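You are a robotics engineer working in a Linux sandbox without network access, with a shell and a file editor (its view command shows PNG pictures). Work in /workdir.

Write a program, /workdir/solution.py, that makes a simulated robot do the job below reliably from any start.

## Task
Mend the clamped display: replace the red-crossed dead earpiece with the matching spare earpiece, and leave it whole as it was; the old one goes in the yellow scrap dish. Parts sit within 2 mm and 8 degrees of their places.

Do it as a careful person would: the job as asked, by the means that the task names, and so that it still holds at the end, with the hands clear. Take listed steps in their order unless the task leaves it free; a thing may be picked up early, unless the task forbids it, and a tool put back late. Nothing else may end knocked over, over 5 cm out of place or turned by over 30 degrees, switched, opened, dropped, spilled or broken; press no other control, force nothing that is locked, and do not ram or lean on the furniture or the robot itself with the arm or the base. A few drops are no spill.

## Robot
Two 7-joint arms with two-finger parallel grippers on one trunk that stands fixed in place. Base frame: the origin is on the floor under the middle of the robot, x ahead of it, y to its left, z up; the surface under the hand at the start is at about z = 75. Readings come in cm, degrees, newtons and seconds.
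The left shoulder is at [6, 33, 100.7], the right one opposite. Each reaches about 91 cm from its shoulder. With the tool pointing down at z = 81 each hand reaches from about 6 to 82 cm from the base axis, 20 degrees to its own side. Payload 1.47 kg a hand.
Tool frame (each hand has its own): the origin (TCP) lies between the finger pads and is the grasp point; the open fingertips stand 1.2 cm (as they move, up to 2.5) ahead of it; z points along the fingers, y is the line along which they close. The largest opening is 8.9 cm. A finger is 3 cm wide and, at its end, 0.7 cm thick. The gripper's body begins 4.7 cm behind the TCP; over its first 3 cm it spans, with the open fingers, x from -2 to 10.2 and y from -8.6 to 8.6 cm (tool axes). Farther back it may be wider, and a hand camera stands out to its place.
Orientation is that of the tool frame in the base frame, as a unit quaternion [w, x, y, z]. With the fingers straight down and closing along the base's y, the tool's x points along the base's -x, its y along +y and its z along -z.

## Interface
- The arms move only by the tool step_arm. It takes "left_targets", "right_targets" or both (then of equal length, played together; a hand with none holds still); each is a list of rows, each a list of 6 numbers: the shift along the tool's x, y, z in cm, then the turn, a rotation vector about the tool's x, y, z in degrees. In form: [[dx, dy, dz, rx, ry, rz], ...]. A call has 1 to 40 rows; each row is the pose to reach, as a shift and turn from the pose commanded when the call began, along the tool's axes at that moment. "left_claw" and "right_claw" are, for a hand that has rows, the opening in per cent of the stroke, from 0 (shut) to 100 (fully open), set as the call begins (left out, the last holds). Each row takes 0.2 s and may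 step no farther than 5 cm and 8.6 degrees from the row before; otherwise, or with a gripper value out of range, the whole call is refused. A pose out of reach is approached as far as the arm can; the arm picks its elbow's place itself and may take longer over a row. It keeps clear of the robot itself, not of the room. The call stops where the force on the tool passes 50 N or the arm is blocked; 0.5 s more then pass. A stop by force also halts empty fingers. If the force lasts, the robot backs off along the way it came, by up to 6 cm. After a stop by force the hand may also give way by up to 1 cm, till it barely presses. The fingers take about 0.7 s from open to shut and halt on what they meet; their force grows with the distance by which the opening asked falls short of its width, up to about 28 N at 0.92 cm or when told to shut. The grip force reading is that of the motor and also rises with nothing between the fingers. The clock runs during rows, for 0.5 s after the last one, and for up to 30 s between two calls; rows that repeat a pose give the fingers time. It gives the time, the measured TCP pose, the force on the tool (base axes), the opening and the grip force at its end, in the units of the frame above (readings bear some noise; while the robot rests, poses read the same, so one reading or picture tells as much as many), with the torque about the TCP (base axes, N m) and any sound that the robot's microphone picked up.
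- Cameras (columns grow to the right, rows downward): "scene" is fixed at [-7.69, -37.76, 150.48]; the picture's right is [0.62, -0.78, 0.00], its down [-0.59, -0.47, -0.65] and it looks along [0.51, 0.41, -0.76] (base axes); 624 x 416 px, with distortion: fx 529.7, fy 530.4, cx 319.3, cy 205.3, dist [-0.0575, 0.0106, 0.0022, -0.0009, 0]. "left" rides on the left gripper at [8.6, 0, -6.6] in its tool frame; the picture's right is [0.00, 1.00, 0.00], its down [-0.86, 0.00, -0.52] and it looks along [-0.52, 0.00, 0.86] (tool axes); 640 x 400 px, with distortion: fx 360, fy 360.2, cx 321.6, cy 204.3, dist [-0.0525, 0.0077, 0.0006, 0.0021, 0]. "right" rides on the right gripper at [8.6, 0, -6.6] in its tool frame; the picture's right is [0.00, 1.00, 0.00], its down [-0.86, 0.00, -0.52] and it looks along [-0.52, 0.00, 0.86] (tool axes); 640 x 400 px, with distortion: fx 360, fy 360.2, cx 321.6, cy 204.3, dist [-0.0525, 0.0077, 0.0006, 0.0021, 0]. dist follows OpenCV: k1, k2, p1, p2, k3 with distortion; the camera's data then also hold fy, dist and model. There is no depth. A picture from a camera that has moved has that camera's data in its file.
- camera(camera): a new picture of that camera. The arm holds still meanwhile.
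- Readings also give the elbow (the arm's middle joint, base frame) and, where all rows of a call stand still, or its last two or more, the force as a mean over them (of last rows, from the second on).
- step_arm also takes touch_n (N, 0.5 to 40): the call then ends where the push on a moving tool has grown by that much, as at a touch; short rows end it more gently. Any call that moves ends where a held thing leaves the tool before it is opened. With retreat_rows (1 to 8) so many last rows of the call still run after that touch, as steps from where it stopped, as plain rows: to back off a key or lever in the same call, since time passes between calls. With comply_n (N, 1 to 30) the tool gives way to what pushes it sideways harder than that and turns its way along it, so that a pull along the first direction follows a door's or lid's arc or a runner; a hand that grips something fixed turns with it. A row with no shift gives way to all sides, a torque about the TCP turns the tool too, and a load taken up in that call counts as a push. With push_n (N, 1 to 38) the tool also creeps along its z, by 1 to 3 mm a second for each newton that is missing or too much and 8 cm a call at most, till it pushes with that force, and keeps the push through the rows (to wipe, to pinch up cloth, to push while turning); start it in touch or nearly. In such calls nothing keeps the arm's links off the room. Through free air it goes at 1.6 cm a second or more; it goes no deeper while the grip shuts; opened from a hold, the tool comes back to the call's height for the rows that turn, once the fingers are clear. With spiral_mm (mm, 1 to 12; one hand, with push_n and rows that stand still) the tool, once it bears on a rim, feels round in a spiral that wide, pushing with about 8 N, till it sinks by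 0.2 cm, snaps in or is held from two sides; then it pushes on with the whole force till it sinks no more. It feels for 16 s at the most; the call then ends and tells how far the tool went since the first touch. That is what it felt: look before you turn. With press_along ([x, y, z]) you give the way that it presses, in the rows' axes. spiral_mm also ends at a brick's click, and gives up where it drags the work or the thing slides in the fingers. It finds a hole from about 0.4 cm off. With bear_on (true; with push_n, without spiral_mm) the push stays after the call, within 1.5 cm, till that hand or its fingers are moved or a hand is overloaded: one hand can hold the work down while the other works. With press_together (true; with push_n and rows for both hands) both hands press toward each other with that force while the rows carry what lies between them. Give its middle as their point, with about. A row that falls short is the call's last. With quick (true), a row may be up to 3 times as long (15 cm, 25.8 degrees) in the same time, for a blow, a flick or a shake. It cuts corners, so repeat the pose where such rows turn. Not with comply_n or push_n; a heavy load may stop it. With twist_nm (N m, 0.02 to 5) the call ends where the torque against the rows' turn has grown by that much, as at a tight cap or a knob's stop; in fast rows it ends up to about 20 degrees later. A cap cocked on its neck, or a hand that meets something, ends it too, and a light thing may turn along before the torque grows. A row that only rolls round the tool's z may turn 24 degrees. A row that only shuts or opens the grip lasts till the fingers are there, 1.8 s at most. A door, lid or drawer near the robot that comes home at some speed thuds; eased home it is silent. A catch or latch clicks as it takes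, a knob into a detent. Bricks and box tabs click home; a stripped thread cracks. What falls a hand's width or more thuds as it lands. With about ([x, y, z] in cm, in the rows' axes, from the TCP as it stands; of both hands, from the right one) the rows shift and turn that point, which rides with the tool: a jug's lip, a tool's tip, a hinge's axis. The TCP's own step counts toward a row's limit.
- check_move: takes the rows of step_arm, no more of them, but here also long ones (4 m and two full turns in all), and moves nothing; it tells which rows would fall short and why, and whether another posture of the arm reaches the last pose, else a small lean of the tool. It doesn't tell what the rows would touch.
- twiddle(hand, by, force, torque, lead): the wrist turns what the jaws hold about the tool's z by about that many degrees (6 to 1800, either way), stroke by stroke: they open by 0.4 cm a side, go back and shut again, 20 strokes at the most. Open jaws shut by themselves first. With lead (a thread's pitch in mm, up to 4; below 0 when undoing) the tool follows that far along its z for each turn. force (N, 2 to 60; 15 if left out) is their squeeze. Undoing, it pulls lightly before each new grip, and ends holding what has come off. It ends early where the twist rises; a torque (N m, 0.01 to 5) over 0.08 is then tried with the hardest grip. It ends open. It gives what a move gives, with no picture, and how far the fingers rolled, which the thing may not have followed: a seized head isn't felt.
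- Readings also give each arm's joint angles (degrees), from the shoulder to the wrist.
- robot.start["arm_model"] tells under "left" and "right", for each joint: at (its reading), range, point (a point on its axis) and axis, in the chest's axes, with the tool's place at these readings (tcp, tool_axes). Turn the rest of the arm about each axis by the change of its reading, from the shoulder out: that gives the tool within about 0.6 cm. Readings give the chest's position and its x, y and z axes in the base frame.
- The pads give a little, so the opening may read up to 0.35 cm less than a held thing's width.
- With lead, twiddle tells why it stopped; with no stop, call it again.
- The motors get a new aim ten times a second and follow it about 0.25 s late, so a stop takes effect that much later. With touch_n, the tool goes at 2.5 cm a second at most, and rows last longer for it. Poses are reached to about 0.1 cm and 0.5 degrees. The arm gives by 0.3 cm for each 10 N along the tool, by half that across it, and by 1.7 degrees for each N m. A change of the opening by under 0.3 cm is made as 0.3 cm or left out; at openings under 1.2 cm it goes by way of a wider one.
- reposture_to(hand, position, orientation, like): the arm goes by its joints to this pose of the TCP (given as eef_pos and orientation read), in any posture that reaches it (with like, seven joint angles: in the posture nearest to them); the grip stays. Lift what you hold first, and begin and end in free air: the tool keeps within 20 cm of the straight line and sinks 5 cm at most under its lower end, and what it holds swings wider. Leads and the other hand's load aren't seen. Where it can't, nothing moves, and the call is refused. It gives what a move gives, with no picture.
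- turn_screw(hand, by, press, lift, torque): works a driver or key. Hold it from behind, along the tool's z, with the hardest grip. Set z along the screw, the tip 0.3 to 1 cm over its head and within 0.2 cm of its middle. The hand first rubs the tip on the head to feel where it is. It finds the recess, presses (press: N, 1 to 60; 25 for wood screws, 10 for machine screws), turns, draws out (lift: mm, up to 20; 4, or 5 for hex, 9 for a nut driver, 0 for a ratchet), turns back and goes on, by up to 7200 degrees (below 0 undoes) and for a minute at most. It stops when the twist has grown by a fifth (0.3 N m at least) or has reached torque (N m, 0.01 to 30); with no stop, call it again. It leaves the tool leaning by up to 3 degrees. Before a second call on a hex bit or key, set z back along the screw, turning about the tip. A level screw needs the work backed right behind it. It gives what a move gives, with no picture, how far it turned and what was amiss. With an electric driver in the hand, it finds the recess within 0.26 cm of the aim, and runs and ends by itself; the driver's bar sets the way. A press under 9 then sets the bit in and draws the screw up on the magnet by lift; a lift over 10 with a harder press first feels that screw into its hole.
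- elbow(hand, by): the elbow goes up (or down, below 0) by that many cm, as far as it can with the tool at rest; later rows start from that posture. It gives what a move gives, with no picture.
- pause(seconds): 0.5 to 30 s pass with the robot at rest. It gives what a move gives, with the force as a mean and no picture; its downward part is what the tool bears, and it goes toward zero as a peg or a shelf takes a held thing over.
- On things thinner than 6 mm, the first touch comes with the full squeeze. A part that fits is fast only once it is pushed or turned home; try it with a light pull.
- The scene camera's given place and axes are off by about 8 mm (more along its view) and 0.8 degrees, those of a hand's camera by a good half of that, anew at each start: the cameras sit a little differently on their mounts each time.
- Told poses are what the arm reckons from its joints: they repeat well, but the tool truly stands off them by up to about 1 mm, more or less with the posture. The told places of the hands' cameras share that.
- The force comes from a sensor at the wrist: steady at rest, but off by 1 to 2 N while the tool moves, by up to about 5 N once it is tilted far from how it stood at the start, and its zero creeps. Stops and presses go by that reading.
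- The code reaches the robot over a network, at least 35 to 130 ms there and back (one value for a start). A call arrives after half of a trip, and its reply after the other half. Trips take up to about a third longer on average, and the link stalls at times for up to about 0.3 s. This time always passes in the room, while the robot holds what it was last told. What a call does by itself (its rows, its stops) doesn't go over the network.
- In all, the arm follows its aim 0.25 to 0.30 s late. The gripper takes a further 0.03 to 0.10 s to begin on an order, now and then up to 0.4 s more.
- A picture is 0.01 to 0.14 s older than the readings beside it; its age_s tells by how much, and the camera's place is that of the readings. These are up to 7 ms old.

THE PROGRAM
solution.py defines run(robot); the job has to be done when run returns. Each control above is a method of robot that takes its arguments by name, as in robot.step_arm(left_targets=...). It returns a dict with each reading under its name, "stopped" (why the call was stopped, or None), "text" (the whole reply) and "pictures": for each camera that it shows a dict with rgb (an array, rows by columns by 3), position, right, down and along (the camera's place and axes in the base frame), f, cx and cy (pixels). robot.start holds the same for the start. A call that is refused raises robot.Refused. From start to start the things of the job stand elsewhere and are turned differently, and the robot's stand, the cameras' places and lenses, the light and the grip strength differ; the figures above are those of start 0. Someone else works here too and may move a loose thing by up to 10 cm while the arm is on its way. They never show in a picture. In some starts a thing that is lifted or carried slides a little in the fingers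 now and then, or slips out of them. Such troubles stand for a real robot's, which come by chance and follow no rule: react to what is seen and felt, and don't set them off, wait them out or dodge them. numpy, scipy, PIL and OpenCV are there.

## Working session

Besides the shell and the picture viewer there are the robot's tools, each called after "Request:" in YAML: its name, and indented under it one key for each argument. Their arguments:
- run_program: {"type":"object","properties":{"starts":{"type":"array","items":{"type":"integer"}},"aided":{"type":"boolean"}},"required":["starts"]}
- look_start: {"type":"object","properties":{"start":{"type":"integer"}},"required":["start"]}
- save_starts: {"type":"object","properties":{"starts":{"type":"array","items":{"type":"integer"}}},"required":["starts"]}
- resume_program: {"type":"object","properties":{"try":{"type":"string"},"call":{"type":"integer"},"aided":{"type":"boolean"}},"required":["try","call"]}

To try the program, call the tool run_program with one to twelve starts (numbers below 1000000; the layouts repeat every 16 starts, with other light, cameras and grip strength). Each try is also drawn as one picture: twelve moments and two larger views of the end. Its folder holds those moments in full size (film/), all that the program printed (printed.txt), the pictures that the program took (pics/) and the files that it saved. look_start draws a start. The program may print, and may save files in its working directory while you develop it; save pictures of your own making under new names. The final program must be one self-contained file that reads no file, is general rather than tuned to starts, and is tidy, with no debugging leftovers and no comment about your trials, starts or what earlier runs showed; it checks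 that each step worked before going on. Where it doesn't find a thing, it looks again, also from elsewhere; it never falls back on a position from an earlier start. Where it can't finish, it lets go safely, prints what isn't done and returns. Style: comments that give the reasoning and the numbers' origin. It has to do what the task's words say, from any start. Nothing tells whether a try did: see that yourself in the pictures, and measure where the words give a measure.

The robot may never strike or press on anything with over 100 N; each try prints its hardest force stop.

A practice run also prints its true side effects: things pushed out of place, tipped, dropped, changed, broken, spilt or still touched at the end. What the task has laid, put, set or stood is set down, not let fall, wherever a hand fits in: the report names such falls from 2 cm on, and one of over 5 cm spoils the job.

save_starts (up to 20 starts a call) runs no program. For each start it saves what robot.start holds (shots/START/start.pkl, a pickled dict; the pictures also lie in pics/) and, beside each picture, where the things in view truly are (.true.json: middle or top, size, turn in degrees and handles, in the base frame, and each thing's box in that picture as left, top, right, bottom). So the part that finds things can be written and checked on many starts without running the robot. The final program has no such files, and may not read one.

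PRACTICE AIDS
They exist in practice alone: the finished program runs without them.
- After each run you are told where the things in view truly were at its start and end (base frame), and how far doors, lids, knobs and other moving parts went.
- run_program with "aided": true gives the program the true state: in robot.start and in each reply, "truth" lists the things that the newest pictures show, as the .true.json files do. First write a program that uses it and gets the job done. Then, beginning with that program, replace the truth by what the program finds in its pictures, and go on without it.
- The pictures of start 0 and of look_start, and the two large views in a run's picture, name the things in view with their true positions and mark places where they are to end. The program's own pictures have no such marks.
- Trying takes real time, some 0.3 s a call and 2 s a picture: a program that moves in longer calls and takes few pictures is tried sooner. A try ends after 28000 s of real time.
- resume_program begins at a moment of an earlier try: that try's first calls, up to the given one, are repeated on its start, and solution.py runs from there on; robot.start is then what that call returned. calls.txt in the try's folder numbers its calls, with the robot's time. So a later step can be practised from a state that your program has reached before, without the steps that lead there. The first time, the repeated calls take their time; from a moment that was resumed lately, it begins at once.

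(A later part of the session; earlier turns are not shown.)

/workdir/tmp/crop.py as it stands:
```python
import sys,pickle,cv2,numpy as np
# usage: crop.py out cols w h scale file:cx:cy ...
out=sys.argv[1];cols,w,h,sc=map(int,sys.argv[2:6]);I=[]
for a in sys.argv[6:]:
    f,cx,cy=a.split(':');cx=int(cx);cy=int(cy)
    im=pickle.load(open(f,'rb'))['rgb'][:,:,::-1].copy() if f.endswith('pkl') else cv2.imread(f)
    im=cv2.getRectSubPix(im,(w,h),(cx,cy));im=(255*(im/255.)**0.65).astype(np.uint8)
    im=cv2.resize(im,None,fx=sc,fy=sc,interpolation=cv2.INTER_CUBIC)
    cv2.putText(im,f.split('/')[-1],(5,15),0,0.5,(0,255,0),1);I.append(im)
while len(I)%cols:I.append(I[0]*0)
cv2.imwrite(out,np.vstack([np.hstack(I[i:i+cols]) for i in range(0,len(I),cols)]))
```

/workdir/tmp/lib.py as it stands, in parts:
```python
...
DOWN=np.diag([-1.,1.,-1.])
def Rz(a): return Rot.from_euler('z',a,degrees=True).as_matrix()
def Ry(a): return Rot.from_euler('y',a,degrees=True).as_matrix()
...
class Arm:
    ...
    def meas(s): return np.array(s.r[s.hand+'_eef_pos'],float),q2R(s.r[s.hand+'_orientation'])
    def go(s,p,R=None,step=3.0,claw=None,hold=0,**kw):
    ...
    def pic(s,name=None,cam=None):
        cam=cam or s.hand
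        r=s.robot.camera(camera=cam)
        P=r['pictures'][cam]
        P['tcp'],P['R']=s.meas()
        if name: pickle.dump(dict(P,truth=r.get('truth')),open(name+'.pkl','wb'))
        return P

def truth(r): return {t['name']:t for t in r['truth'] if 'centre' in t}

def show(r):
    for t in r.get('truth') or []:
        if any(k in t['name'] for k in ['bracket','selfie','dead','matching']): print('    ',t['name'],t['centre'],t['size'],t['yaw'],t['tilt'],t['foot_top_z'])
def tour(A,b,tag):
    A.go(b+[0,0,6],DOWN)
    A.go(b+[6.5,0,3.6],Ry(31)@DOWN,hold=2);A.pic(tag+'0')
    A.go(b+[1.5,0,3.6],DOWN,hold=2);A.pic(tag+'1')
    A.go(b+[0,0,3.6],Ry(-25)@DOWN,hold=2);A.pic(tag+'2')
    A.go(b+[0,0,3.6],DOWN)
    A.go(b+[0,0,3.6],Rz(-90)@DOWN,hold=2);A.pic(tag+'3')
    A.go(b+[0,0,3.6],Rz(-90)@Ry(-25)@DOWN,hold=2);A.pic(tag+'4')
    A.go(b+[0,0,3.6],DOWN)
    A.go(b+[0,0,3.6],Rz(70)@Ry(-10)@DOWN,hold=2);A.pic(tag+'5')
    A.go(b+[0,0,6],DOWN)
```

View /workdir/tmp/a.png

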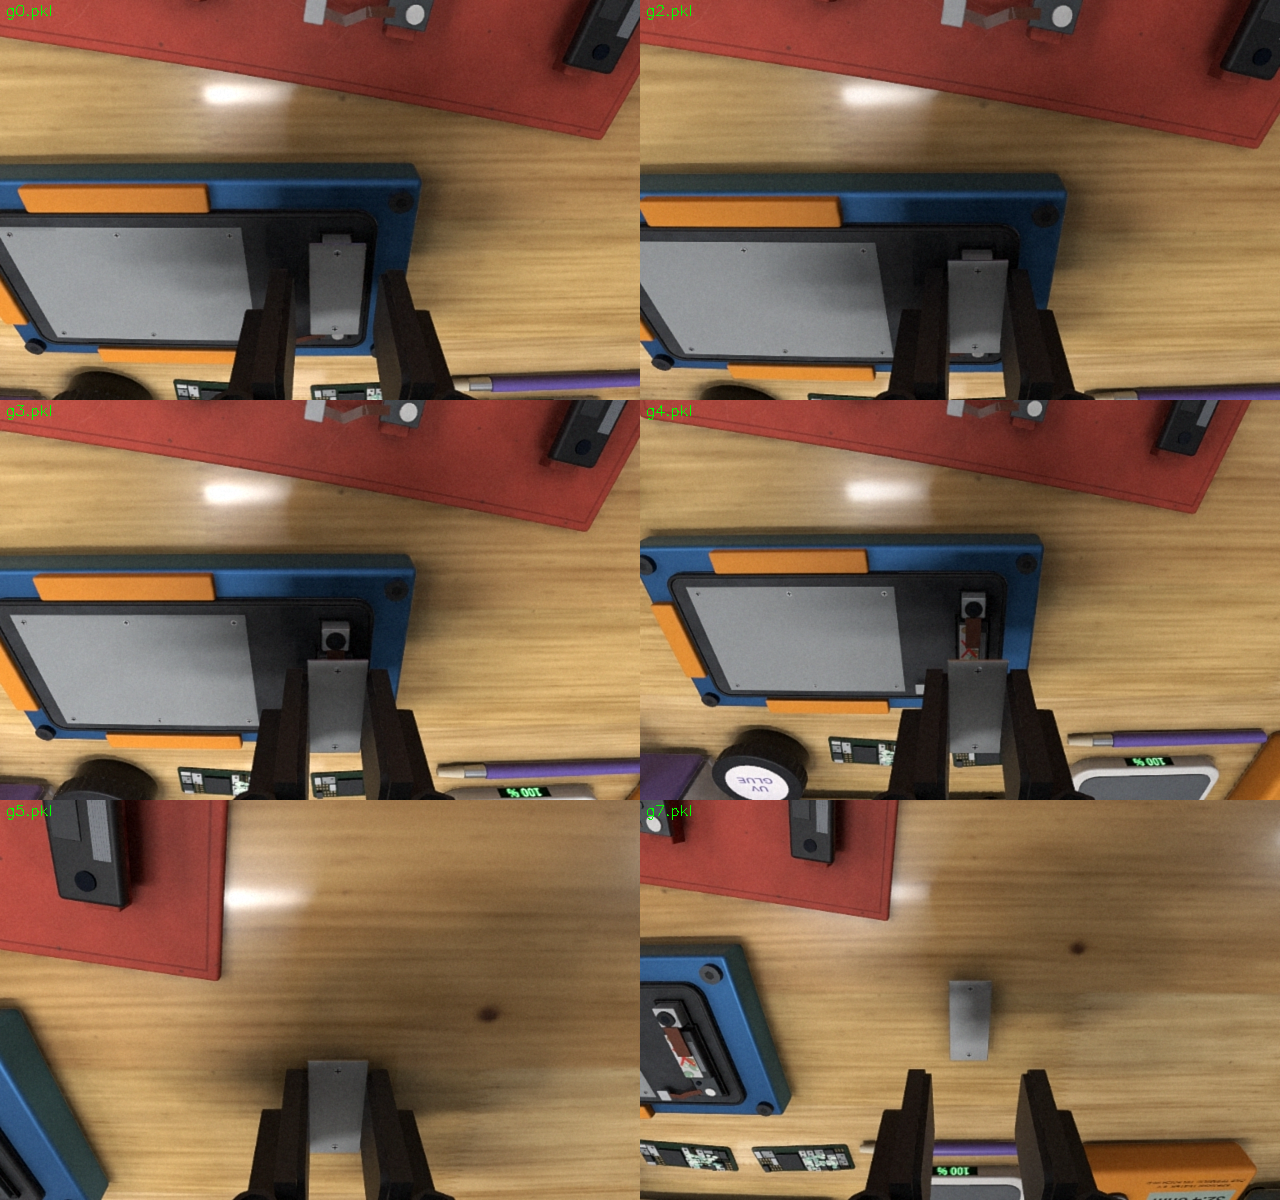

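View /workdir/tmp/b.png

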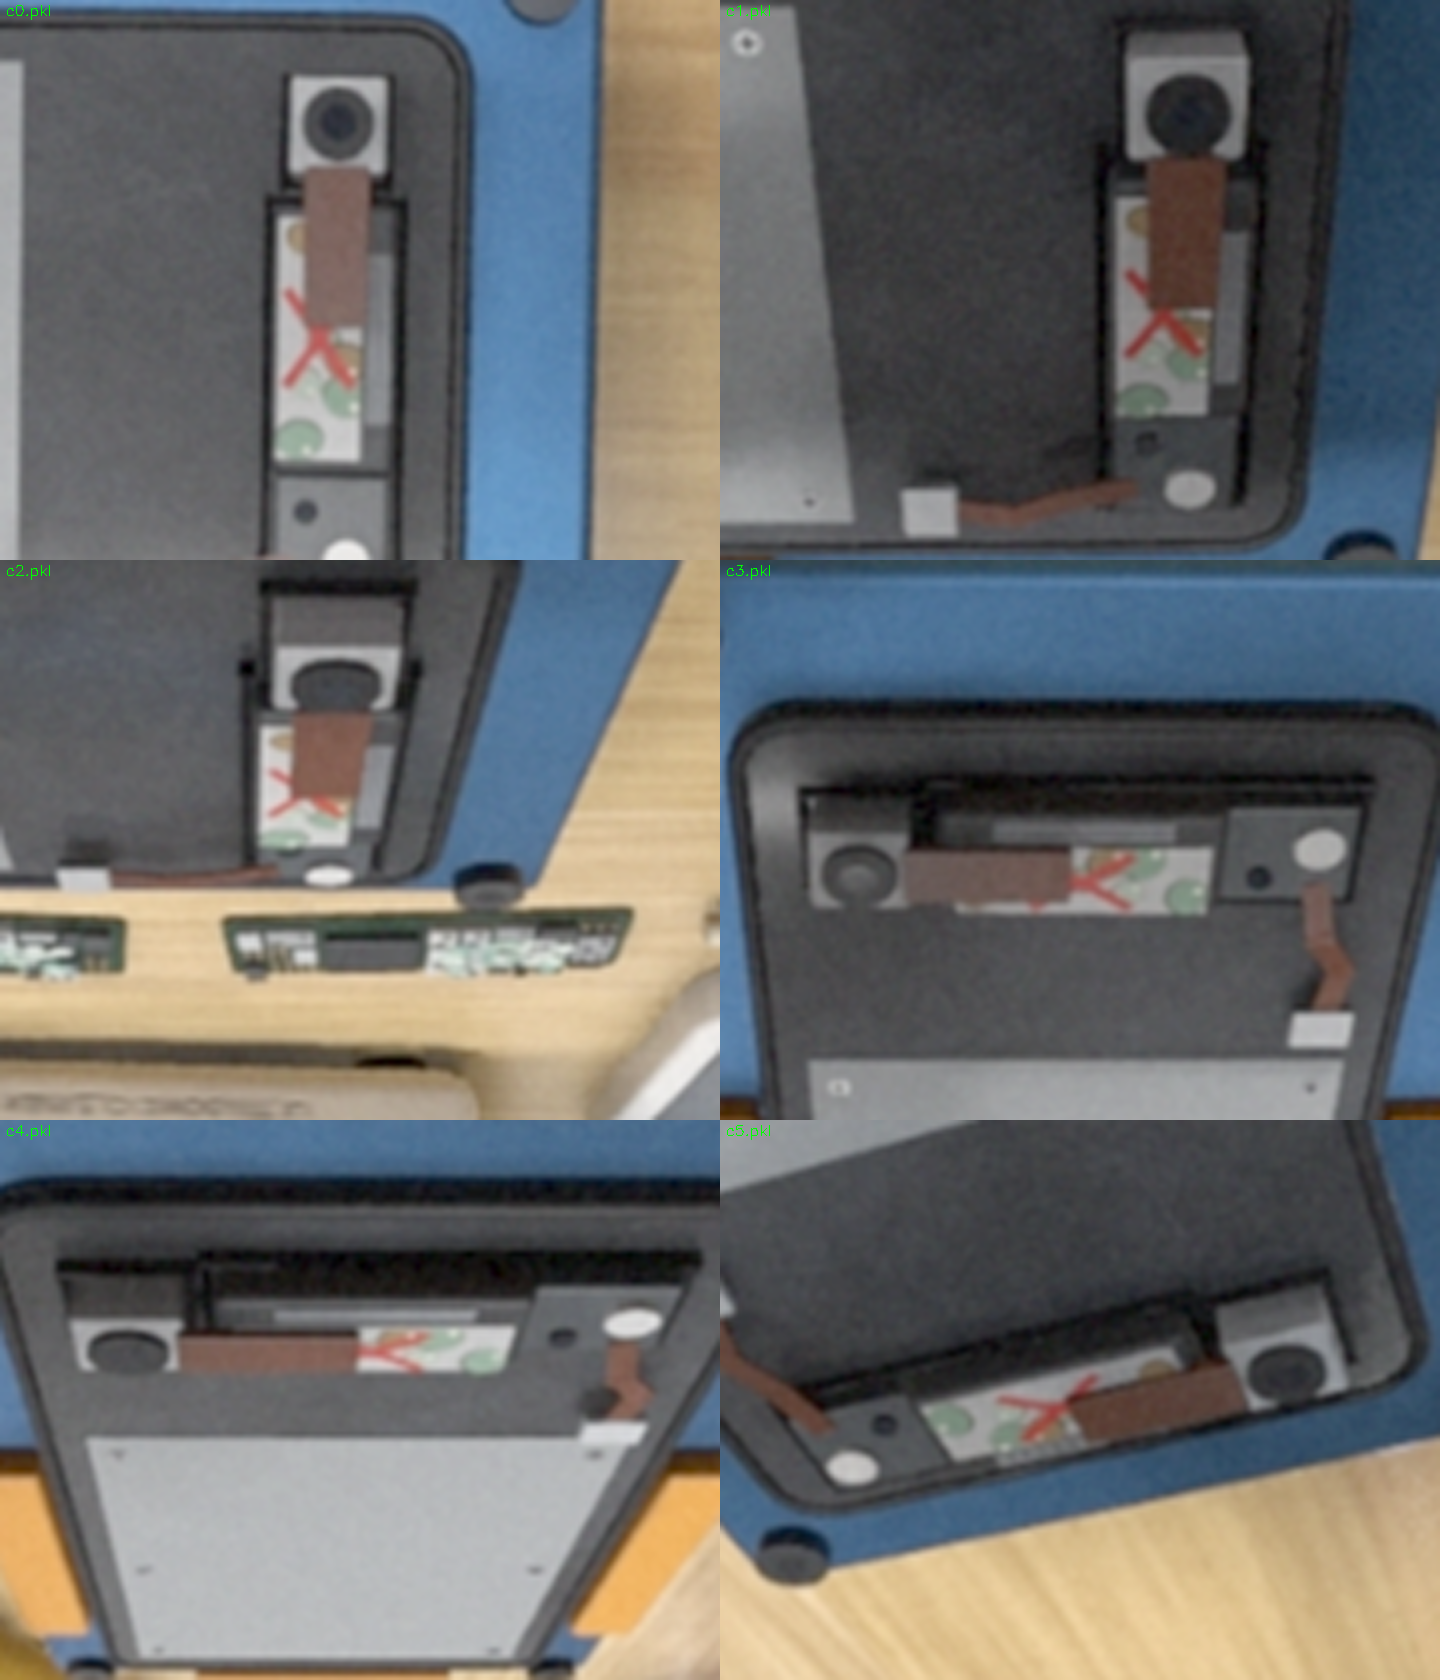

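```bash
cd /workdir; python3 - <<'E'
s=open('tmp/lib.py').read()
s=s.replace("    A.go(b+[6.5,0,3.6],Ry(31)@DOWN,hold=2);A.pic(tag+'0')\n","    A.go(b+[7,0,3.6],DOWN,hold=2);A.pic(tag+'0')\n")
s=s.replace("def show(r):","def show(r,ks=['bracket','selfie','dead','matching']):").replace("for k in ['bracket','selfie','dead','matching']): print","for k in ks): print")
open('tmp/lib.py','w').write(s)
E
cat tmp/lib.py > solution.py; cat >> solution.py <<'E'
def run(robot):
    T=truth(robot.start)
    b=np.array(T['earpiece bracket']['centre']); m=np.array(T['matching spare earpiece']['centre'])
    dish=np.array(T['yellow scrap dish']['centre'])
    L=Arm(robot,'left');A=Arm(robot,'right')
    L.go([40,30,105])
    A.go(b+[0,0,5],DOWN,claw=30,hold=2)
    A.go([b[0],b[1],79.35],DOWN,hold=2,step=0.5)
    A.go(A.p,claw=15,hold=4)
    A.go(A.p+[0,0,0.6],step=0.03,touch_n=1)
    A.go(A.p+[0,0,0.6],step=0.03,touch_n=2)
    A.go(A.p+[0,0,0.6],step=0.03,touch_n=4)
    A.go(A.p+[0,0,2])
    A.go([43,4,82])
    A.go([43,4,78.2],hold=2)
    A.go([43,4,77.0],step=0.07,touch_n=1.5)
    A.go(A.p,claw=32,hold=4)
    A.go(A.p+[0,0,5],claw=32)
    print('camera')
    c=np.array([b[0]-2.5,b[1],80.1])
    A.go(c+[0,0,2],claw=20)
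    A.go(c,hold=2);A.pic('k0')
    A.go(c-[0,0,1.1],step=0.07,touch_n=1.5);A.pic('k1')
    A.go(A.p+[0,0,0.1],DOWN,hold=2)
    A.go(A.p,claw=4,hold=6);A.pic('k2');show(A.r,['selfie','dead'])
    A.go(A.p+[0,0,0.6],step=0.03,touch_n=1);show(A.r,['selfie','dead'])
    A.go(A.p+[0,0,1.0],step=0.1,touch_n=10);A.pic('k3');show(A.r,['selfie','dead'])
    A.go(A.p+[0,0,2]);A.pic('k4')
    A.go([41,9,82])
    A.go([41,9,78.2],hold=2)
    A.go([41,9,77.0],step=0.07,touch_n=1.5);A.pic('k5');show(A.r,['selfie'])
    A.go(A.p,claw=22,hold=4);A.pic('k6');show(A.r,['selfie'])
    A.go(A.p+[0,0,3]);A.pic('k7');show(A.r,['selfie'])
    A.go(A.p+[0,0,2],claw=100)
    tour(A,b,'d')
    print('dead')
    e=np.array([b[0]+0.6,b[1],80.1])
    A.go(e+[0,0,2],claw=22)
    A.go(e,hold=2);A.pic('e0')
    A.go(e-[0,0,1.1],step=0.07,touch_n=1.5);A.pic('e1')
    A.go(A.p+[0,0,0.1],DOWN,hold=2)
    A.go(A.p,claw=6,hold=6);A.pic('e2');show(A.r,['dead'])
    A.go(A.p+[0,0,0.6],step=0.03,touch_n=1);show(A.r,['dead'])
    A.go(A.p+[0,0,1.0],step=0.1,touch_n=10);A.pic('e3');show(A.r,['dead'])
    A.go(A.p+[0,0,2]);A.pic('e4')
    A.go([dish[0]-0.6,dish[1]+0.7,82],Rz(21)@DOWN,hold=2);A.pic('e5')
    A.go(A.p-[0,0,3],hold=2)
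    A.go(A.p-[0,0,2],step=0.07,touch_n=1.5);A.pic('e6');show(A.r,['dead'])
    A.go(A.p,claw=22,hold=4);show(A.r,['dead'])
    A.go(A.p+[0,0,5]);A.pic('e7');show(A.r,['dead'])
    A.go(A.p,DOWN,claw=100)
    tour(A,b,'p')
E
```

```text
(no output)
```

Request:
run_program:
  starts: [0]
  aided: true

```text
start 0: the program ran to its end; ended at 123 s after 89 calls; force stops 0; side effects: none; picture: runs/005_start0/film.png
truly, at the start (base frame, cm): matching spare earpiece middle [33.3, -7.1, 76.2], turned -100.0 degrees; earpiece bracket middle [43.2, -8.0, 77.1], turned -90.0 degrees; red-crossed dead earpiece middle [44.4, -9.0, 76.9], turned -90.0 degrees; yellow scrap dish top [36.3, -26.7, 75.4], turned -69.0 degrees; test button middle [54.5, 12.5, 77.3], slid to -0.0 (shut 0.0, open 0.2); glue brush middle [52.0, 3.8, 75.4], turned -90.0 degrees; speaker tester middle [57.5, 15.5, 76.3], turned -90.0 degrees; broad spare earpiece middle [34.1, -1.5, 76.2], turned -100.0 degrees; charging pad middle [59.5, 3.2, 75.5], turned -90.0 degrees; logic board middle [53.5, -6.0, 75.1], turned -86.0 degrees; yellow scrap dish middle [36.3, -26.7, 75.8], turned -69.0 degrees; heat dial middle [55.3, 26.4, 77.9], turned to 0.0 degrees (shut 0.0, open 180.0); cleaner lid middle [63.3, -13.5, 86.7], turned to -0.0 degrees (shut 0.0, open 105.0); curing button middle [57.0, -34.0, 81.3], slid to -0.0 (shut 0.0, open 0.2); red spares mat middle [32.8, -8.9, 75.5], turned -100.0 degrees; glue pot lid middle [53.8, -20.3, 76.6], turned -90.0 degrees
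truly, at the end (base frame, cm): matching spare earpiece middle [33.3, -7.1, 76.2], turned -100.0 degrees; selfie camera middle [42.7, 8.9, 75.3], turned -90.0 degrees; earpiece bracket middle [42.9, 3.9, 75.4], turned -90.0 degrees; red-crossed dead earpiece middle [36.5, -26.6, 75.6], turned -69.0 degrees; red spares mat middle [32.8, -8.9, 75.5], turned -100.0 degrees; logic board middle [53.5, -6.0, 75.1], turned -86.0 degrees; broad spare earpiece middle [34.1, -1.5, 76.2], turned -100.0 degrees; narrow spare earpiece middle [32.4, -12.1, 76.2], turned -100.0 degrees; logic board middle [53.5, -13.5, 75.1], turned -95.0 degrees; glue brush middle [52.0, 3.8, 75.4], turned -90.0 degrees; glue pot lid middle [53.8, -20.3, 76.6], turned -90.0 degrees; ultraviolet glue pot middle [53.8, -20.3, 75.9], turned -90.0 degrees; cleaner start button middle [57.6, -18.5, 78.3], slid to -0.0 (shut 0.0, open 0.2); charging pad middle [59.5, 3.2, 75.5], turned -90.0 degrees; cleaner lid middle [63.3, -13.5, 86.7], turned to -0.0 degrees (shut 0.0, open 105.0); ultrasonic cleaner middle [63.5, -13.5, 80.7], turned -90.0 degrees
truly, parts that move: test button slides from 0 (shut) to 2 (open) mm: -0 at the start, -0 to -0 on the way, -0 at the end; heat dial turns from 0 (shut) to 180 (open) degrees: 0 at the start, 0 to 0 on the way, 0 at the end; cleaner lid turns from 0 (shut) to 105 (open) degrees: -0 at the start, -0 to -0 on the way, -0 at the end; curing button slides from 0 (shut) to 2 (open) mm: -0 at the start, -0 to -0 on the way, -0 at the end; heating plate switch turns from -9 (shut) to 9 (open) degrees: -9 at the start, -9 to -9 on the way, -9 at the end; cleaner start button slides from 0 (shut) to 2 (open) mm: -0 at the start, -0 to -0 on the way, -0 at the end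; curing drawer slides from 0 (shut) to 150 (open) mm: 0 at the start, 0 to 0 on the way, 0 at the end
t go [43.9  -7.97 80.38] -> [43.82, -7.95, 80.44] [0.0, -0.001, 1.0, 0.0] F [0.0, 0.0, -0.1] w 1.2 18.4 []
     red-crossed dead earpiece [44.4, -8.9, 78.0] [3.2, 4.1, 0.5] -90.0 0 [77.8, 78.2]
right go [43.9  -7.97 82.38] -> [43.88, -8.02, 82.4] [0.0, 0.0, 1.0, 0.0] F [-0.2, -0.2, 0.1] w 1.2 18.8 []
right go [ 35.7 -26.   82. ] -> [35.61, -25.97, 82.03] [0.0, -0.182, 0.983, 0.001] F [0.0, 0.1, 0.1] w 1.2 17.7 []
right go [ 35.7 -26.   79. ] -> [35.56, -25.99, 78.97] [0.0, -0.182, 0.983, 0.001] F [0.2, -0.2, 0.0] w 1.2 18.4 []
right go [ 35.7 -26.   77. ] -> [35.61, -25.92, 78.05] [0.0, -0.182, 0.983, 0.001] F [-0.1, 0.0, 0.3] w 1.2 18.6 ['stopped in row 17 (right hand): the force on the tool changed by as much as was asked; the commanded pose now ']
     red-crossed dead earpiece [36.5, -26.6, 75.6] [3.2, 4.1, 0.5] -69.0 0 [75.4, 75.9]
right go [ 35.61 -25.92  78.05] -> [35.6, -25.91, 78.05] [0.0, -0.182, 0.983, 0.001] F [-0.2, 0.1, 0.0] w 1.92 0.1 []
     red-crossed dead earpiece [36.5, -26.6, 75.6] [3.2, 4.1, 0.5] -69.0 0 [75.4, 75.9]
right go [ 35.61 -25.92  83.05] -> [35.6, -25.98, 83.11] [0.002, -0.181, 0.983, 0.001] F [0.1, -0.3, 0.0] w 1.92 0.0 []
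     red-crossed dead earpiece [36.5, -26.6, 75.6] [3.2, 4.1, 0.5] -69.0 0 [75.4, 75.9]
right go [ 35.61 -25.92  83.05] -> [35.59, -25.95, 83.09] [-0.001, 0.0, 1.0, 0.0] F [0.2, 0.0, 0.0] w 8.89 0.1 []
right go [43.2 -8.  83.1] -> [43.24, -8.04, 83.05] [-0.003, 0.002, 1.0, -0.001] F [-0.2, -0.2, -0.1] w 8.89 0.1 []
right go [50.2 -8.  80.7] -> [50.2, -8.07, 80.58] [-0.002, 0.001, 1.0, 0.0] F [-0.1, -0.2, 0.1] w 8.89 0.2 []
right go [44.7 -8.  80.7] -> [44.72, -8.07, 80.63] [-0.001, 0.001, 1.0, 0.0] F [0.2, 0.0, 0.0] w 8.89 0.0 []
right go [43.2 -8.  80.7] -> [43.17, -8.06, 80.66] [0.215, 0.003, 0.977, 0.001] F [-0.1, 0.0, 0.0] w 8.89 0.1 []
right go [43.2 -8.  80.7] -> [43.19, -8.02, 80.64] [-0.001, 0.0, 1.0, -0.001] F [-0.1, 0.3, 0.2] w 8.89 0.1 []
right go [43.2 -8.  80.7] -> [43.25, -8.02, 80.68] [-0.001, 0.708, 0.707, -0.002] F [-0.1, 0.1, -0.1] w 8.89 0.1 []
right go [43.2 -8.  80.7] -> [43.27, -8.05, 80.73] [0.153, 0.691, 0.689, -0.153] F [-0.3, -0.1, 0.1] w 8.89 0.1 []
right go [43.2 -8.  80.7] -> [43.21, -8.04, 80.7] [0.0, -0.001, 1.0, 0.0] F [-0.1, 0.1, -0.1] w 8.89 0.0 []
right go [43.2 -8.  80.7] -> [43.2, -8.03, 80.68] [0.072, -0.571, 0.816, 0.05] F [-0.3, -0.1, -0.2] w 8.89 0.0 []
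right go [43.2 -8.  83.1] -> [43.26, -8.05, 83.04] [0.001, 0.003, 1.0, -0.002] F [0.2, -0.4, 0.0] w 8.89 0.0 []
```

```bash
cd /workdir; R=runs/005_start0; sed -e 's/right go//' -e 's/(right hand): the force.*asked//' $R/printed.txt | cut -c1-170 | head -62;  python3 tmp/crop.py tmp/a.png 3 150 170 3 $R/k0.pkl:335:310 $R/k2.pkl:335:310 $R/k4.pkl:335:310 $R/k5.pkl:335:310 $R/k7.pkl:335:260 $R/e0.pkl:335:280 $R/e2.pkl:320:310 $R/e4.pkl:320:310 $R/e7.pkl:320:220 ;  python3 tmp/crop.py tmp/b.png 2 180 140 4 $R/p0.pkl:330:100 $R/p1.pkl:320:255 $R/p2.pkl:345:270 $R/p3.pkl:345:270 $R/p4.pkl:345:265 $R/p5.pkl:325:265
```

```text
left go [ 40.  30. 105.] -> [39.95, 30.07, 105.04] [0.001, 0.0, 1.0, -0.001] F [0.0, -0.1, 0.4] w 8.89 0.1 []
 [43.2 -8.  82.1] -> [43.2, -8.0, 82.11] [0.001, 0.001, 1.0, 0.0] F [-0.2, -0.2, 0.1] w 2.68 0.0 []
 [43.2  -8.   79.35] -> [43.26, -7.98, 79.39] [0.001, 0.001, 1.0, 0.001] F [0.1, 0.0, 0.2] w 2.68 0.1 []
 [43.2  -8.   79.35] -> [43.25, -7.99, 79.39] [0.001, 0.001, 1.0, 0.0] F [0.2, 0.0, 0.2] w 1.77 15.7 []
 [43.2  -8.   79.95] -> [43.25, -7.99, 79.39] [0.0, 0.001, 1.0, 0.001] F [0.0, 0.0, 0.2] w 1.77 16.4 ['stopped in row 5 ; the commanded pose now l']
 [43.25 -7.99 79.99] -> [43.25, -7.99, 79.39] [0.0, 0.001, 1.0, 0.0] F [0.1, 0.2, 0.2] w 1.77 16.0 ['stopped in row 4 ; the commanded pose now l']
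 [43.25 -7.99 79.99] -> [43.26, -7.96, 79.52] [0.001, 0.001, 1.0, 0.001] F [-0.4, 0.2, 2.1] w 1.77 16.2 ['heard: pop', 'stopped in row 7 ; the commanded pose now l']
 [43.26 -7.96 81.52] -> [43.24, -8.01, 81.4] [0.0, 0.001, 1.0, 0.0] F [0.0, -0.1, -0.1] w 1.77 16.0 []
 [43.  4. 82.] -> [43.01, 3.91, 81.85] [0.001, 0.001, 1.0, 0.0] F [0.0, -0.5, 0.2] w 1.77 16.2 []
 [43.   4.  78.2] -> [42.96, 3.95, 78.05] [0.001, 0.001, 1.0, 0.0] F [-0.2, 0.0, 0.1] w 1.77 16.6 []
 [43.  4. 77.] -> [42.92, 3.96, 77.67] [0.001, 0.001, 1.0, 0.0] F [0.0, -0.1, 0.6] w 1.77 16.1 ['stopped in row 8 ; the commanded pose now l']
 [42.92  3.96 77.67] -> [42.92, 3.96, 77.67] [0.001, 0.001, 1.0, 0.0] F [0.0, 0.0, 0.3] w 2.81 0.1 []
 [42.92  3.96 82.67] -> [42.88, 3.95, 82.64] [0.001, 0.0, 1.0, 0.001] F [0.0, 0.1, -0.1] w 2.81 0.1 []
camera
 [40.7 -8.  82.1] -> [40.68, -7.97, 82.07] [0.001, 0.0, 1.0, 0.001] F [-0.3, 0.3, -0.5] w 1.79 0.1 []
 [40.7 -8.  80.1] -> [40.72, -8.0, 80.1] [0.001, 0.0, 1.0, 0.001] F [-0.2, -0.1, 0.3] w 1.79 0.0 []
 [40.7 -8.  79. ] -> [40.7, -8.0, 79.22] [0.001, 0.001, 1.0, 0.001] F [0.0, -0.1, 0.5] w 1.79 0.0 ['stopped in row 15 ; the commanded pose now ']
 [40.7  -8.   79.32] -> [40.7, -8.0, 79.31] [0.001, 0.0, 1.0, 0.001] F [0.1, -0.1, 0.3] w 1.79 0.1 []
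 [40.7  -8.   79.32] -> [40.71, -7.99, 79.35] [-0.003, 0.0, 1.0, -0.002] F [-1.2, -0.6, 3.5] w 0.88 20.4 []
     selfie camera [42.4, -8.0, 77.0] [0.9, 2.4, 0.6] -90.0 0 [76.7, 77.3]
     red-crossed dead earpiece [44.4, -9.0, 76.9] [3.2, 4.1, 0.5] -90.0 0 [76.7, 77.2]
 [40.7  -8.   79.92] -> [40.71, -7.99, 79.36] [-0.003, 0.0, 1.0, -0.002] F [0.0, 0.0, 0.3] w 0.88 20.5 ['stopped in row 6 ; the commanded pose now l']
     selfie camera [42.4, -8.0, 77.0] [0.9, 2.4, 0.6] -90.0 0 [76.7, 77.3]
     red-crossed dead earpiece [44.4, -9.0, 76.9] [3.2, 4.1, 0.5] -90.0 0 [76.7, 77.2]
 [40.71 -7.99 80.36] -> [40.7, -8.01, 80.35] [-0.003, 0.001, 1.0, -0.002] F [-0.1, 0.0, -0.3] w 0.88 20.3 ['heard: pop']
     selfie camera [42.4, -8.0, 78.0] [0.9, 2.4, 0.6] -90.0 0 [77.7, 78.3]
     red-crossed dead earpiece [44.4, -9.0, 76.9] [3.2, 4.1, 0.5] -90.0 0 [76.7, 77.2]
 [40.71 -7.99 82.36] -> [40.72, -7.92, 82.35] [-0.002, 0.0, 1.0, -0.002] F [0.2, -0.4, -0.1] w 0.88 20.3 []
 [41.  9. 82.] -> [40.99, 8.99, 82.07] [-0.003, 0.001, 1.0, -0.004] F [0.5, 0.1, 0.3] w 0.88 20.2 []
 [41.   9.  78.2] -> [40.97, 8.99, 78.24] [0.0, 0.0, 1.0, -0.001] F [-0.1, 0.0, 0.1] w 0.88 20.0 []
 [41.  9. 77.] -> [40.98, 8.95, 77.62] [0.0, 0.0, 1.0, -0.001] F [0.1, 0.0, 0.6] w 0.88 20.6 ['stopped in row 12 ; the commanded pose now ']
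     selfie camera [42.7, 8.9, 75.3] [0.9, 2.4, 0.6] -90.0 0 [75.0, 75.6]
 [40.98  8.95 77.62] -> [40.98, 8.94, 77.62] [0.0, 0.0, 1.0, -0.001] F [-0.1, -0.2, 0.4] w 1.92 0.1 []
     selfie camera [42.7, 8.9, 75.3] [0.9, 2.4, 0.6] -90.0 0 [75.0, 75.6]
 [40.98  8.95 80.62] -> [40.96, 9.0, 80.65] [0.001, -0.001, 1.0, 0.0] F [0.2, -0.1, 0.3] w 1.92 0.1 []
     selfie camera [42.7, 8.9, 75.3] [0.9, 2.4, 0.6] -90.0 0 [75.0, 75.6]
 [40.98  8.95 82.62] -> [41.0, 9.0, 82.63] [-0.001, -0.001, 1.0, -0.002] F [-0.1, -0.2, 0.1] w 8.89 0.0 []
 [43.2 -8.  83.1] -> [43.24, -7.99, 83.05] [-0.001, -0.001, 1.0, 0.0] F [-0.2, 0.1, 0.2] w 8.89 0.1 []
 [50.2 -8.  80.7] -> [50.26, -7.95, 80.67] [-0.002, -0.001, 1.0, -0.001] F [-0.1, 0.1, -0.1] w 8.89 0.1 []
 [44.7 -8.  80.7] -> [44.72, -7.92, 80.68] [-0.001, -0.001, 1.0, -0.001] F [0.0, -0.3, 0.0] w 8.89 0.0 []
 [43.2 -8.  80.7] -> [43.28, -7.98, 80.69] [0.214, -0.001, 0.977, -0.001] F [-0.3, -0.1, 0.2] w 8.89 0.0 []
 [43.2 -8.  80.7] -> [43.19, -7.95, 80.69] [0.0, -0.001, 1.0, 0.002] F [-0.1, -0.5, 0.0] w 8.89 0.0 []
 [43.2 -8.  80.7] -> [43.26, -7.96, 80.7] [0.0, 0.707, 0.708, 0.001] F [-0.1, -0.1, 0.2] w 8.89 0.1 []
 [43.2 -8.  80.7] -> [43.23, -8.0, 80.68] [0.154, 0.689, 0.692, -0.153] F [-0.1, -0.2, 0.0] w 8.89 0.0 []
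 [43.2 -8.  80.7] -> [43.26, -7.98, 80.72] [0.0, 0.0, 1.0, 0.004] F [-0.4, -0.1, -0.2] w 8.89 0.1 []
 [43.2 -8.  80.7] -> [43.29, -7.94, 80.68] [0.07, -0.572, 0.816, 0.051] F [0.1, -0.1, 0.1] w 8.89 0.1 []
 [43.2 -8.  83.1] -> [43.23, -7.94, 83.07] [-0.002, -0.001, 1.0, -0.002] F [-0.4, -0.3, 0.1] w 8.89 0.0 []
dead
 [43.8 -8.  82.1] -> [43.84, -7.97, 82.07] [-0.002, -0.001, 1.0, -0.002] F [-0.2, -0.1, 0.0] w 1.92 0.1 []
 [43.8 -8.  80.1] -> [43.82, -8.0, 80.03] [0.0, -0.001, 1.0, 0.0] F [-0.1, 0.0, 0.1] w 1.92 0.1 []
 [43.8 -8.  79. ] -> [43.86, -7.98, 79.23] [0.0, -0.001, 1.0, 0.0] F [-0.2, -0.2, 0.4] w 1.95 0.0 ['stopped in row 15 ; the commanded pose now ']
 [43.86 -7.98 79.33] -> [43.85, -7.96, 79.34] [0.0, -0.001, 1.0, 0.0] F [-0.1, 0.0, 0.0] w 1.92 0.0 []
 [43.86 -7.98 79.33] -> [43.9, -7.96, 79.41] [0.0, -0.001, 1.0, 0.0] F [-0.5, -1.2, 2.6] w 1.2 19.0 []
     red-crossed dead earpiece [44.5, -8.9, 77.0] [3.2, 4.1, 0.5] -90.0 0 [76.8, 77.2]
 [43.86 -7.98 79.93] -> [43.9, -7.97, 79.38] [0.0, -0.001, 1.0, 0.0] F [0.1, -0.3, 0.3] w 1.2 18.3 ['stopped in row 1 ; the commanded pose now l']
     red-crossed dead earpiece [44.5, -9.0, 77.0] [3.2, 4.1, 0.5] -90.0 0 [76.7, 77.2]
 [43.9  -7.97 80.38] -> [43.82, -7.95, 80.44] [0.0, -0.001, 1.0, 0.0] F [0.0, 0.0, -0.1] w 1.2 18.4 []
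     red-crossed dead earpiece [44.4, -8.9, 78.0] [3.2, 4.1, 0.5] -90.0 0 [77.8, 78.2]
 [43.9  -7.97 82.38] -> [43.88, -8.02, 82.4] [0.0, 0.0, 1.0, 0.0] F [-0.2, -0.2, 0.1] w 1.2 18.8 []
 [ 35.7 -26.   82. ] -> [35.61, -25.97, 82.03] [0.0, -0.182, 0.983, 0.001] F [0.0, 0.1, 0.1] w 1.2 17.7 []
 [ 35.7 -26.   79. ] -> [35.56, -25.99, 78.97] [0.0, -0.182, 0.983, 0.001] F [0.2, -0.2, 0.0] w 1.2 18.4 []
 [ 35.7 -26.   77. ] -> [35.61, -25.92, 78.05] [0.0, -0.182, 0.983, 0.001] F [-0.1, 0.0, 0.3] w 1.2 18.6 ['stopped in row 17 ; the commanded pose now ']
```

View /workdir/tmp/a.png

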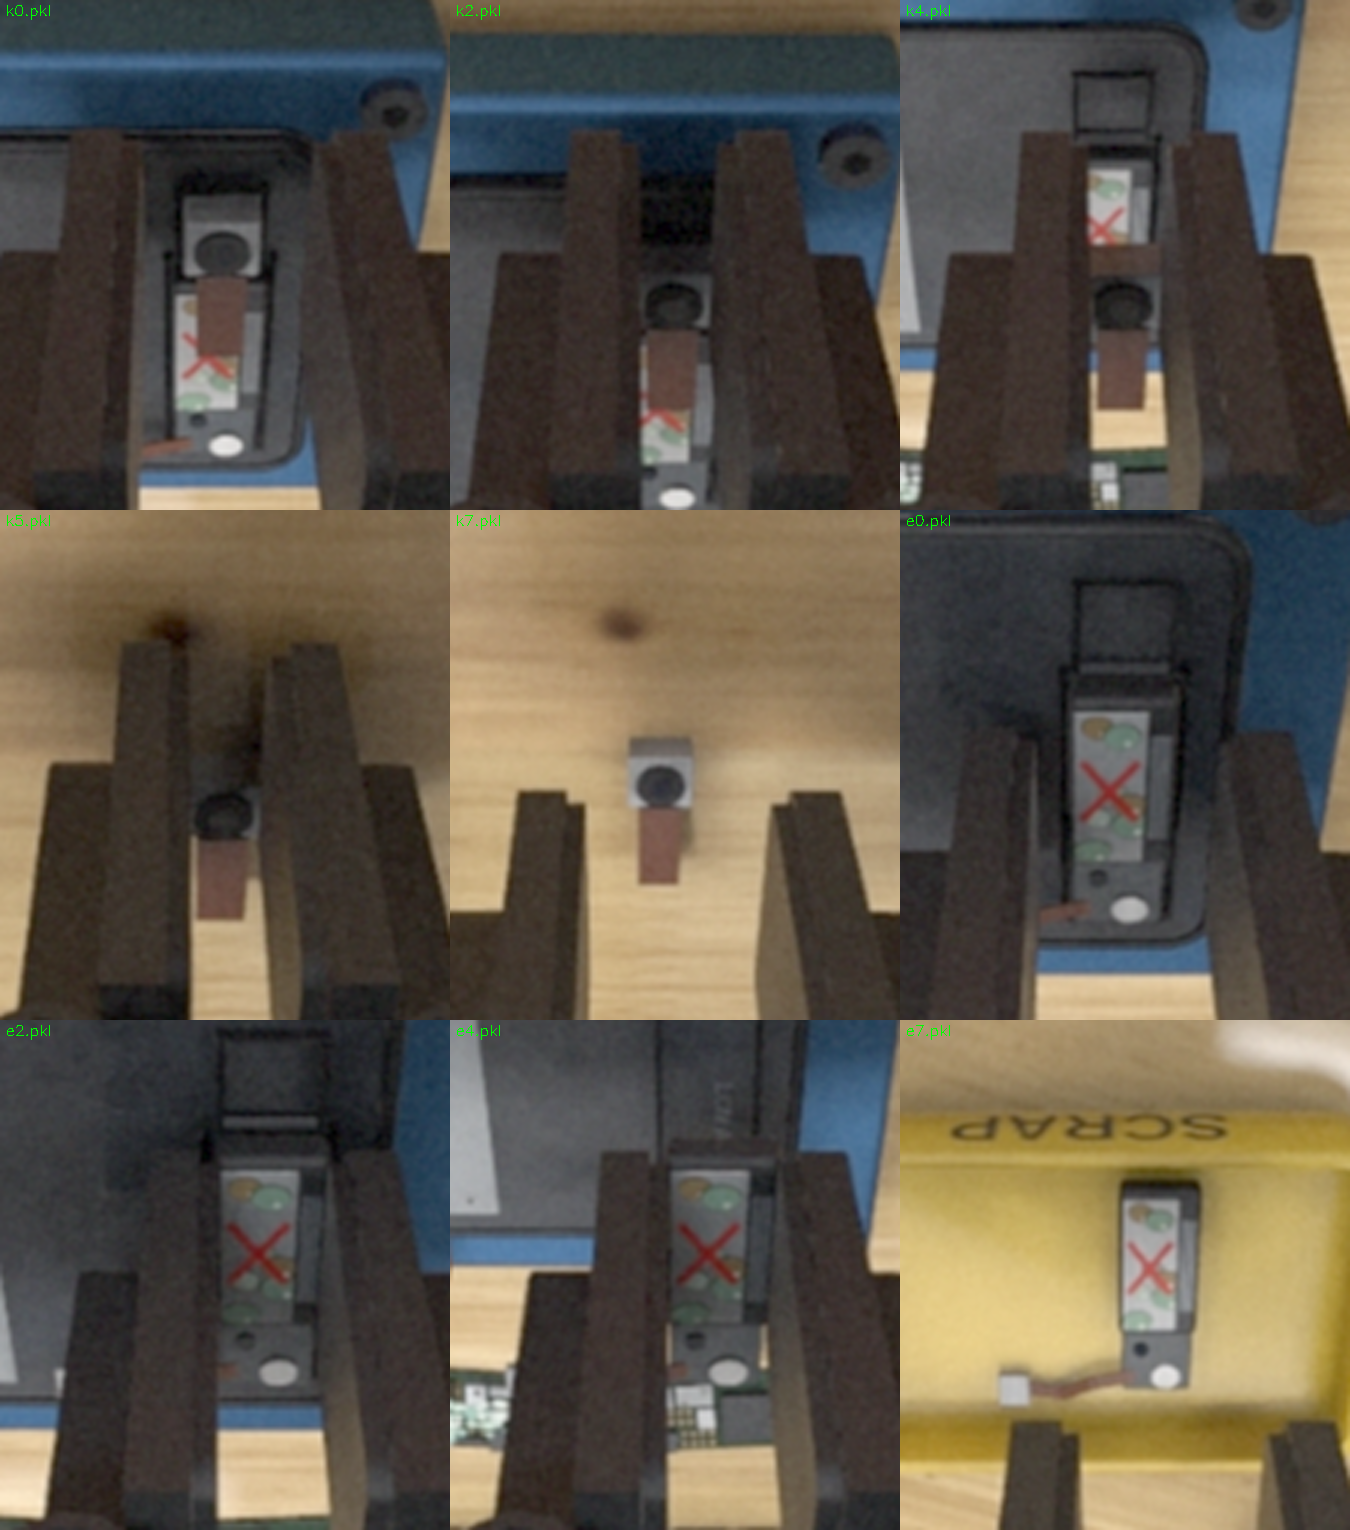

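View /workdir/tmp/b.png

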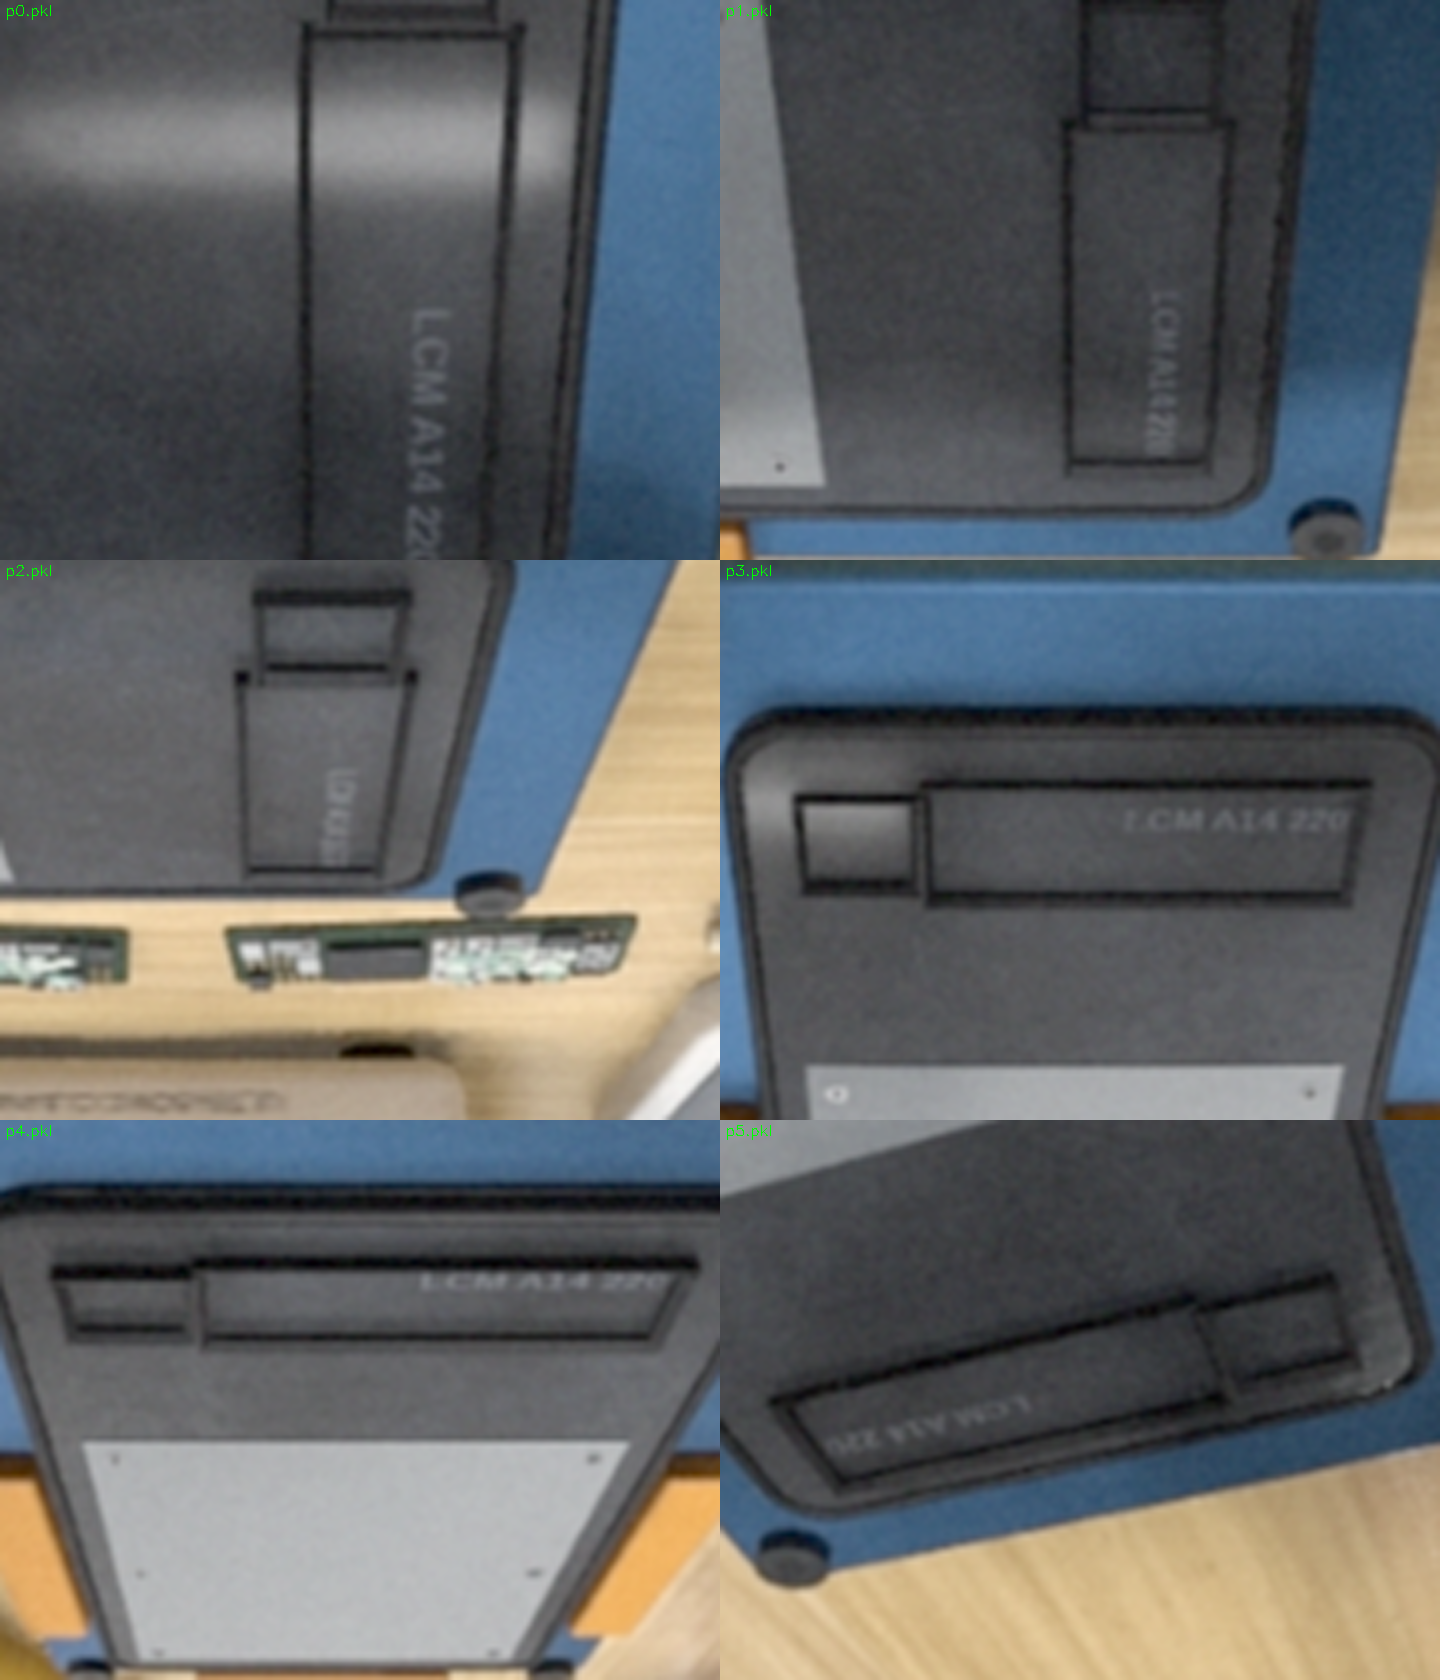

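```bash
cd /workdir; cat tmp/lib.py > solution.py; cat >> solution.py <<'E'
def fine(A,p,R):
    A.go(p,R,hold=3)
    for i in range(3):
        mp,mR=A.meas()
        if np.linalg.norm(mp-p)<0.03:break
        A.go(A.p+(p-mp),A.R,hold=2)
def seat(A,k):
    A.go(A.p-[0,0,1.2],step=0.05,touch_n=1.5);show(A.r,[k])
    p=A.p.copy()
    for i in range(1,6):
        A.go(p-[0,0,0.08*i],hold=2);show(A.r,[k])
    A.go(p,hold=2);show(A.r,[k])
def run(robot):
    b=np.array([43.2,-8,77.1])
    A=Arm(robot,'right')
    R=Rz(-10)@DOWN
    A.go([32.94,-6.02,81],R,claw=24,hold=2);A.pic('s0')
    fine(A,np.array([32.94,-6.02,78.67]),R);A.pic('s1')
    A.go(A.p,claw=6,hold=6);A.pic('s2');show(A.r,['matching'])
    A.go(A.p+[0,0,3],step=0.5);A.pic('s3');show(A.r,['matching'])
    A.go([43.86,-8,82],DOWN)
    fine(A,np.array([43.86,-8,80.0]),DOWN);A.pic('s4');show(A.r,['matching'])
    seat(A,'matching');A.pic('s5')
    A.go(A.p,claw=22,hold=4);show(A.r,['matching'])
    A.go(A.p+[0,0,3]);A.pic('s6');show(A.r,['matching'])
    print('camera')
    A.go([40.98,8.95,82],claw=22)
    fine(A,np.array([40.98,8.95,77.67]),DOWN)
    A.go(A.p,claw=4,hold=6);A.pic('u2');show(A.r,['selfie'])
    A.go(A.p+[0,0,4]);A.pic('u3')
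    A.go([40.7,-8,82],DOWN)
    fine(A,np.array([40.7,-8,80.2]),DOWN);A.pic('u4');show(A.r,['selfie'])
    seat(A,'selfie');A.pic('u5')
    A.go(A.p,claw=20,hold=4);show(A.r,['selfie'])
    A.go(A.p+[0,0,3]);A.pic('u6');show(A.r,['selfie'])
    print('bracket')
    A.go([42.92,3.96,82],claw=32)
    fine(A,np.array([42.92,3.96,77.67]),DOWN)
    A.go(A.p,claw=15,hold=6);A.pic('v2');show(A.r,['bracket'])
    A.go(A.p+[0,0,4]);A.pic('v3')
    A.go([43.25,-8,82],DOWN)
    fine(A,np.array([43.25,-8,80.3]),DOWN);A.pic('v4');show(A.r,['bracket'])
    seat(A,'bracket');A.pic('v5')
    A.go(A.p,claw=30,hold=4);show(A.r,['bracket'])
    A.go(A.p+[0,0,3]);A.pic('v6');show(A.r)
E
```

```text
(no output)
```

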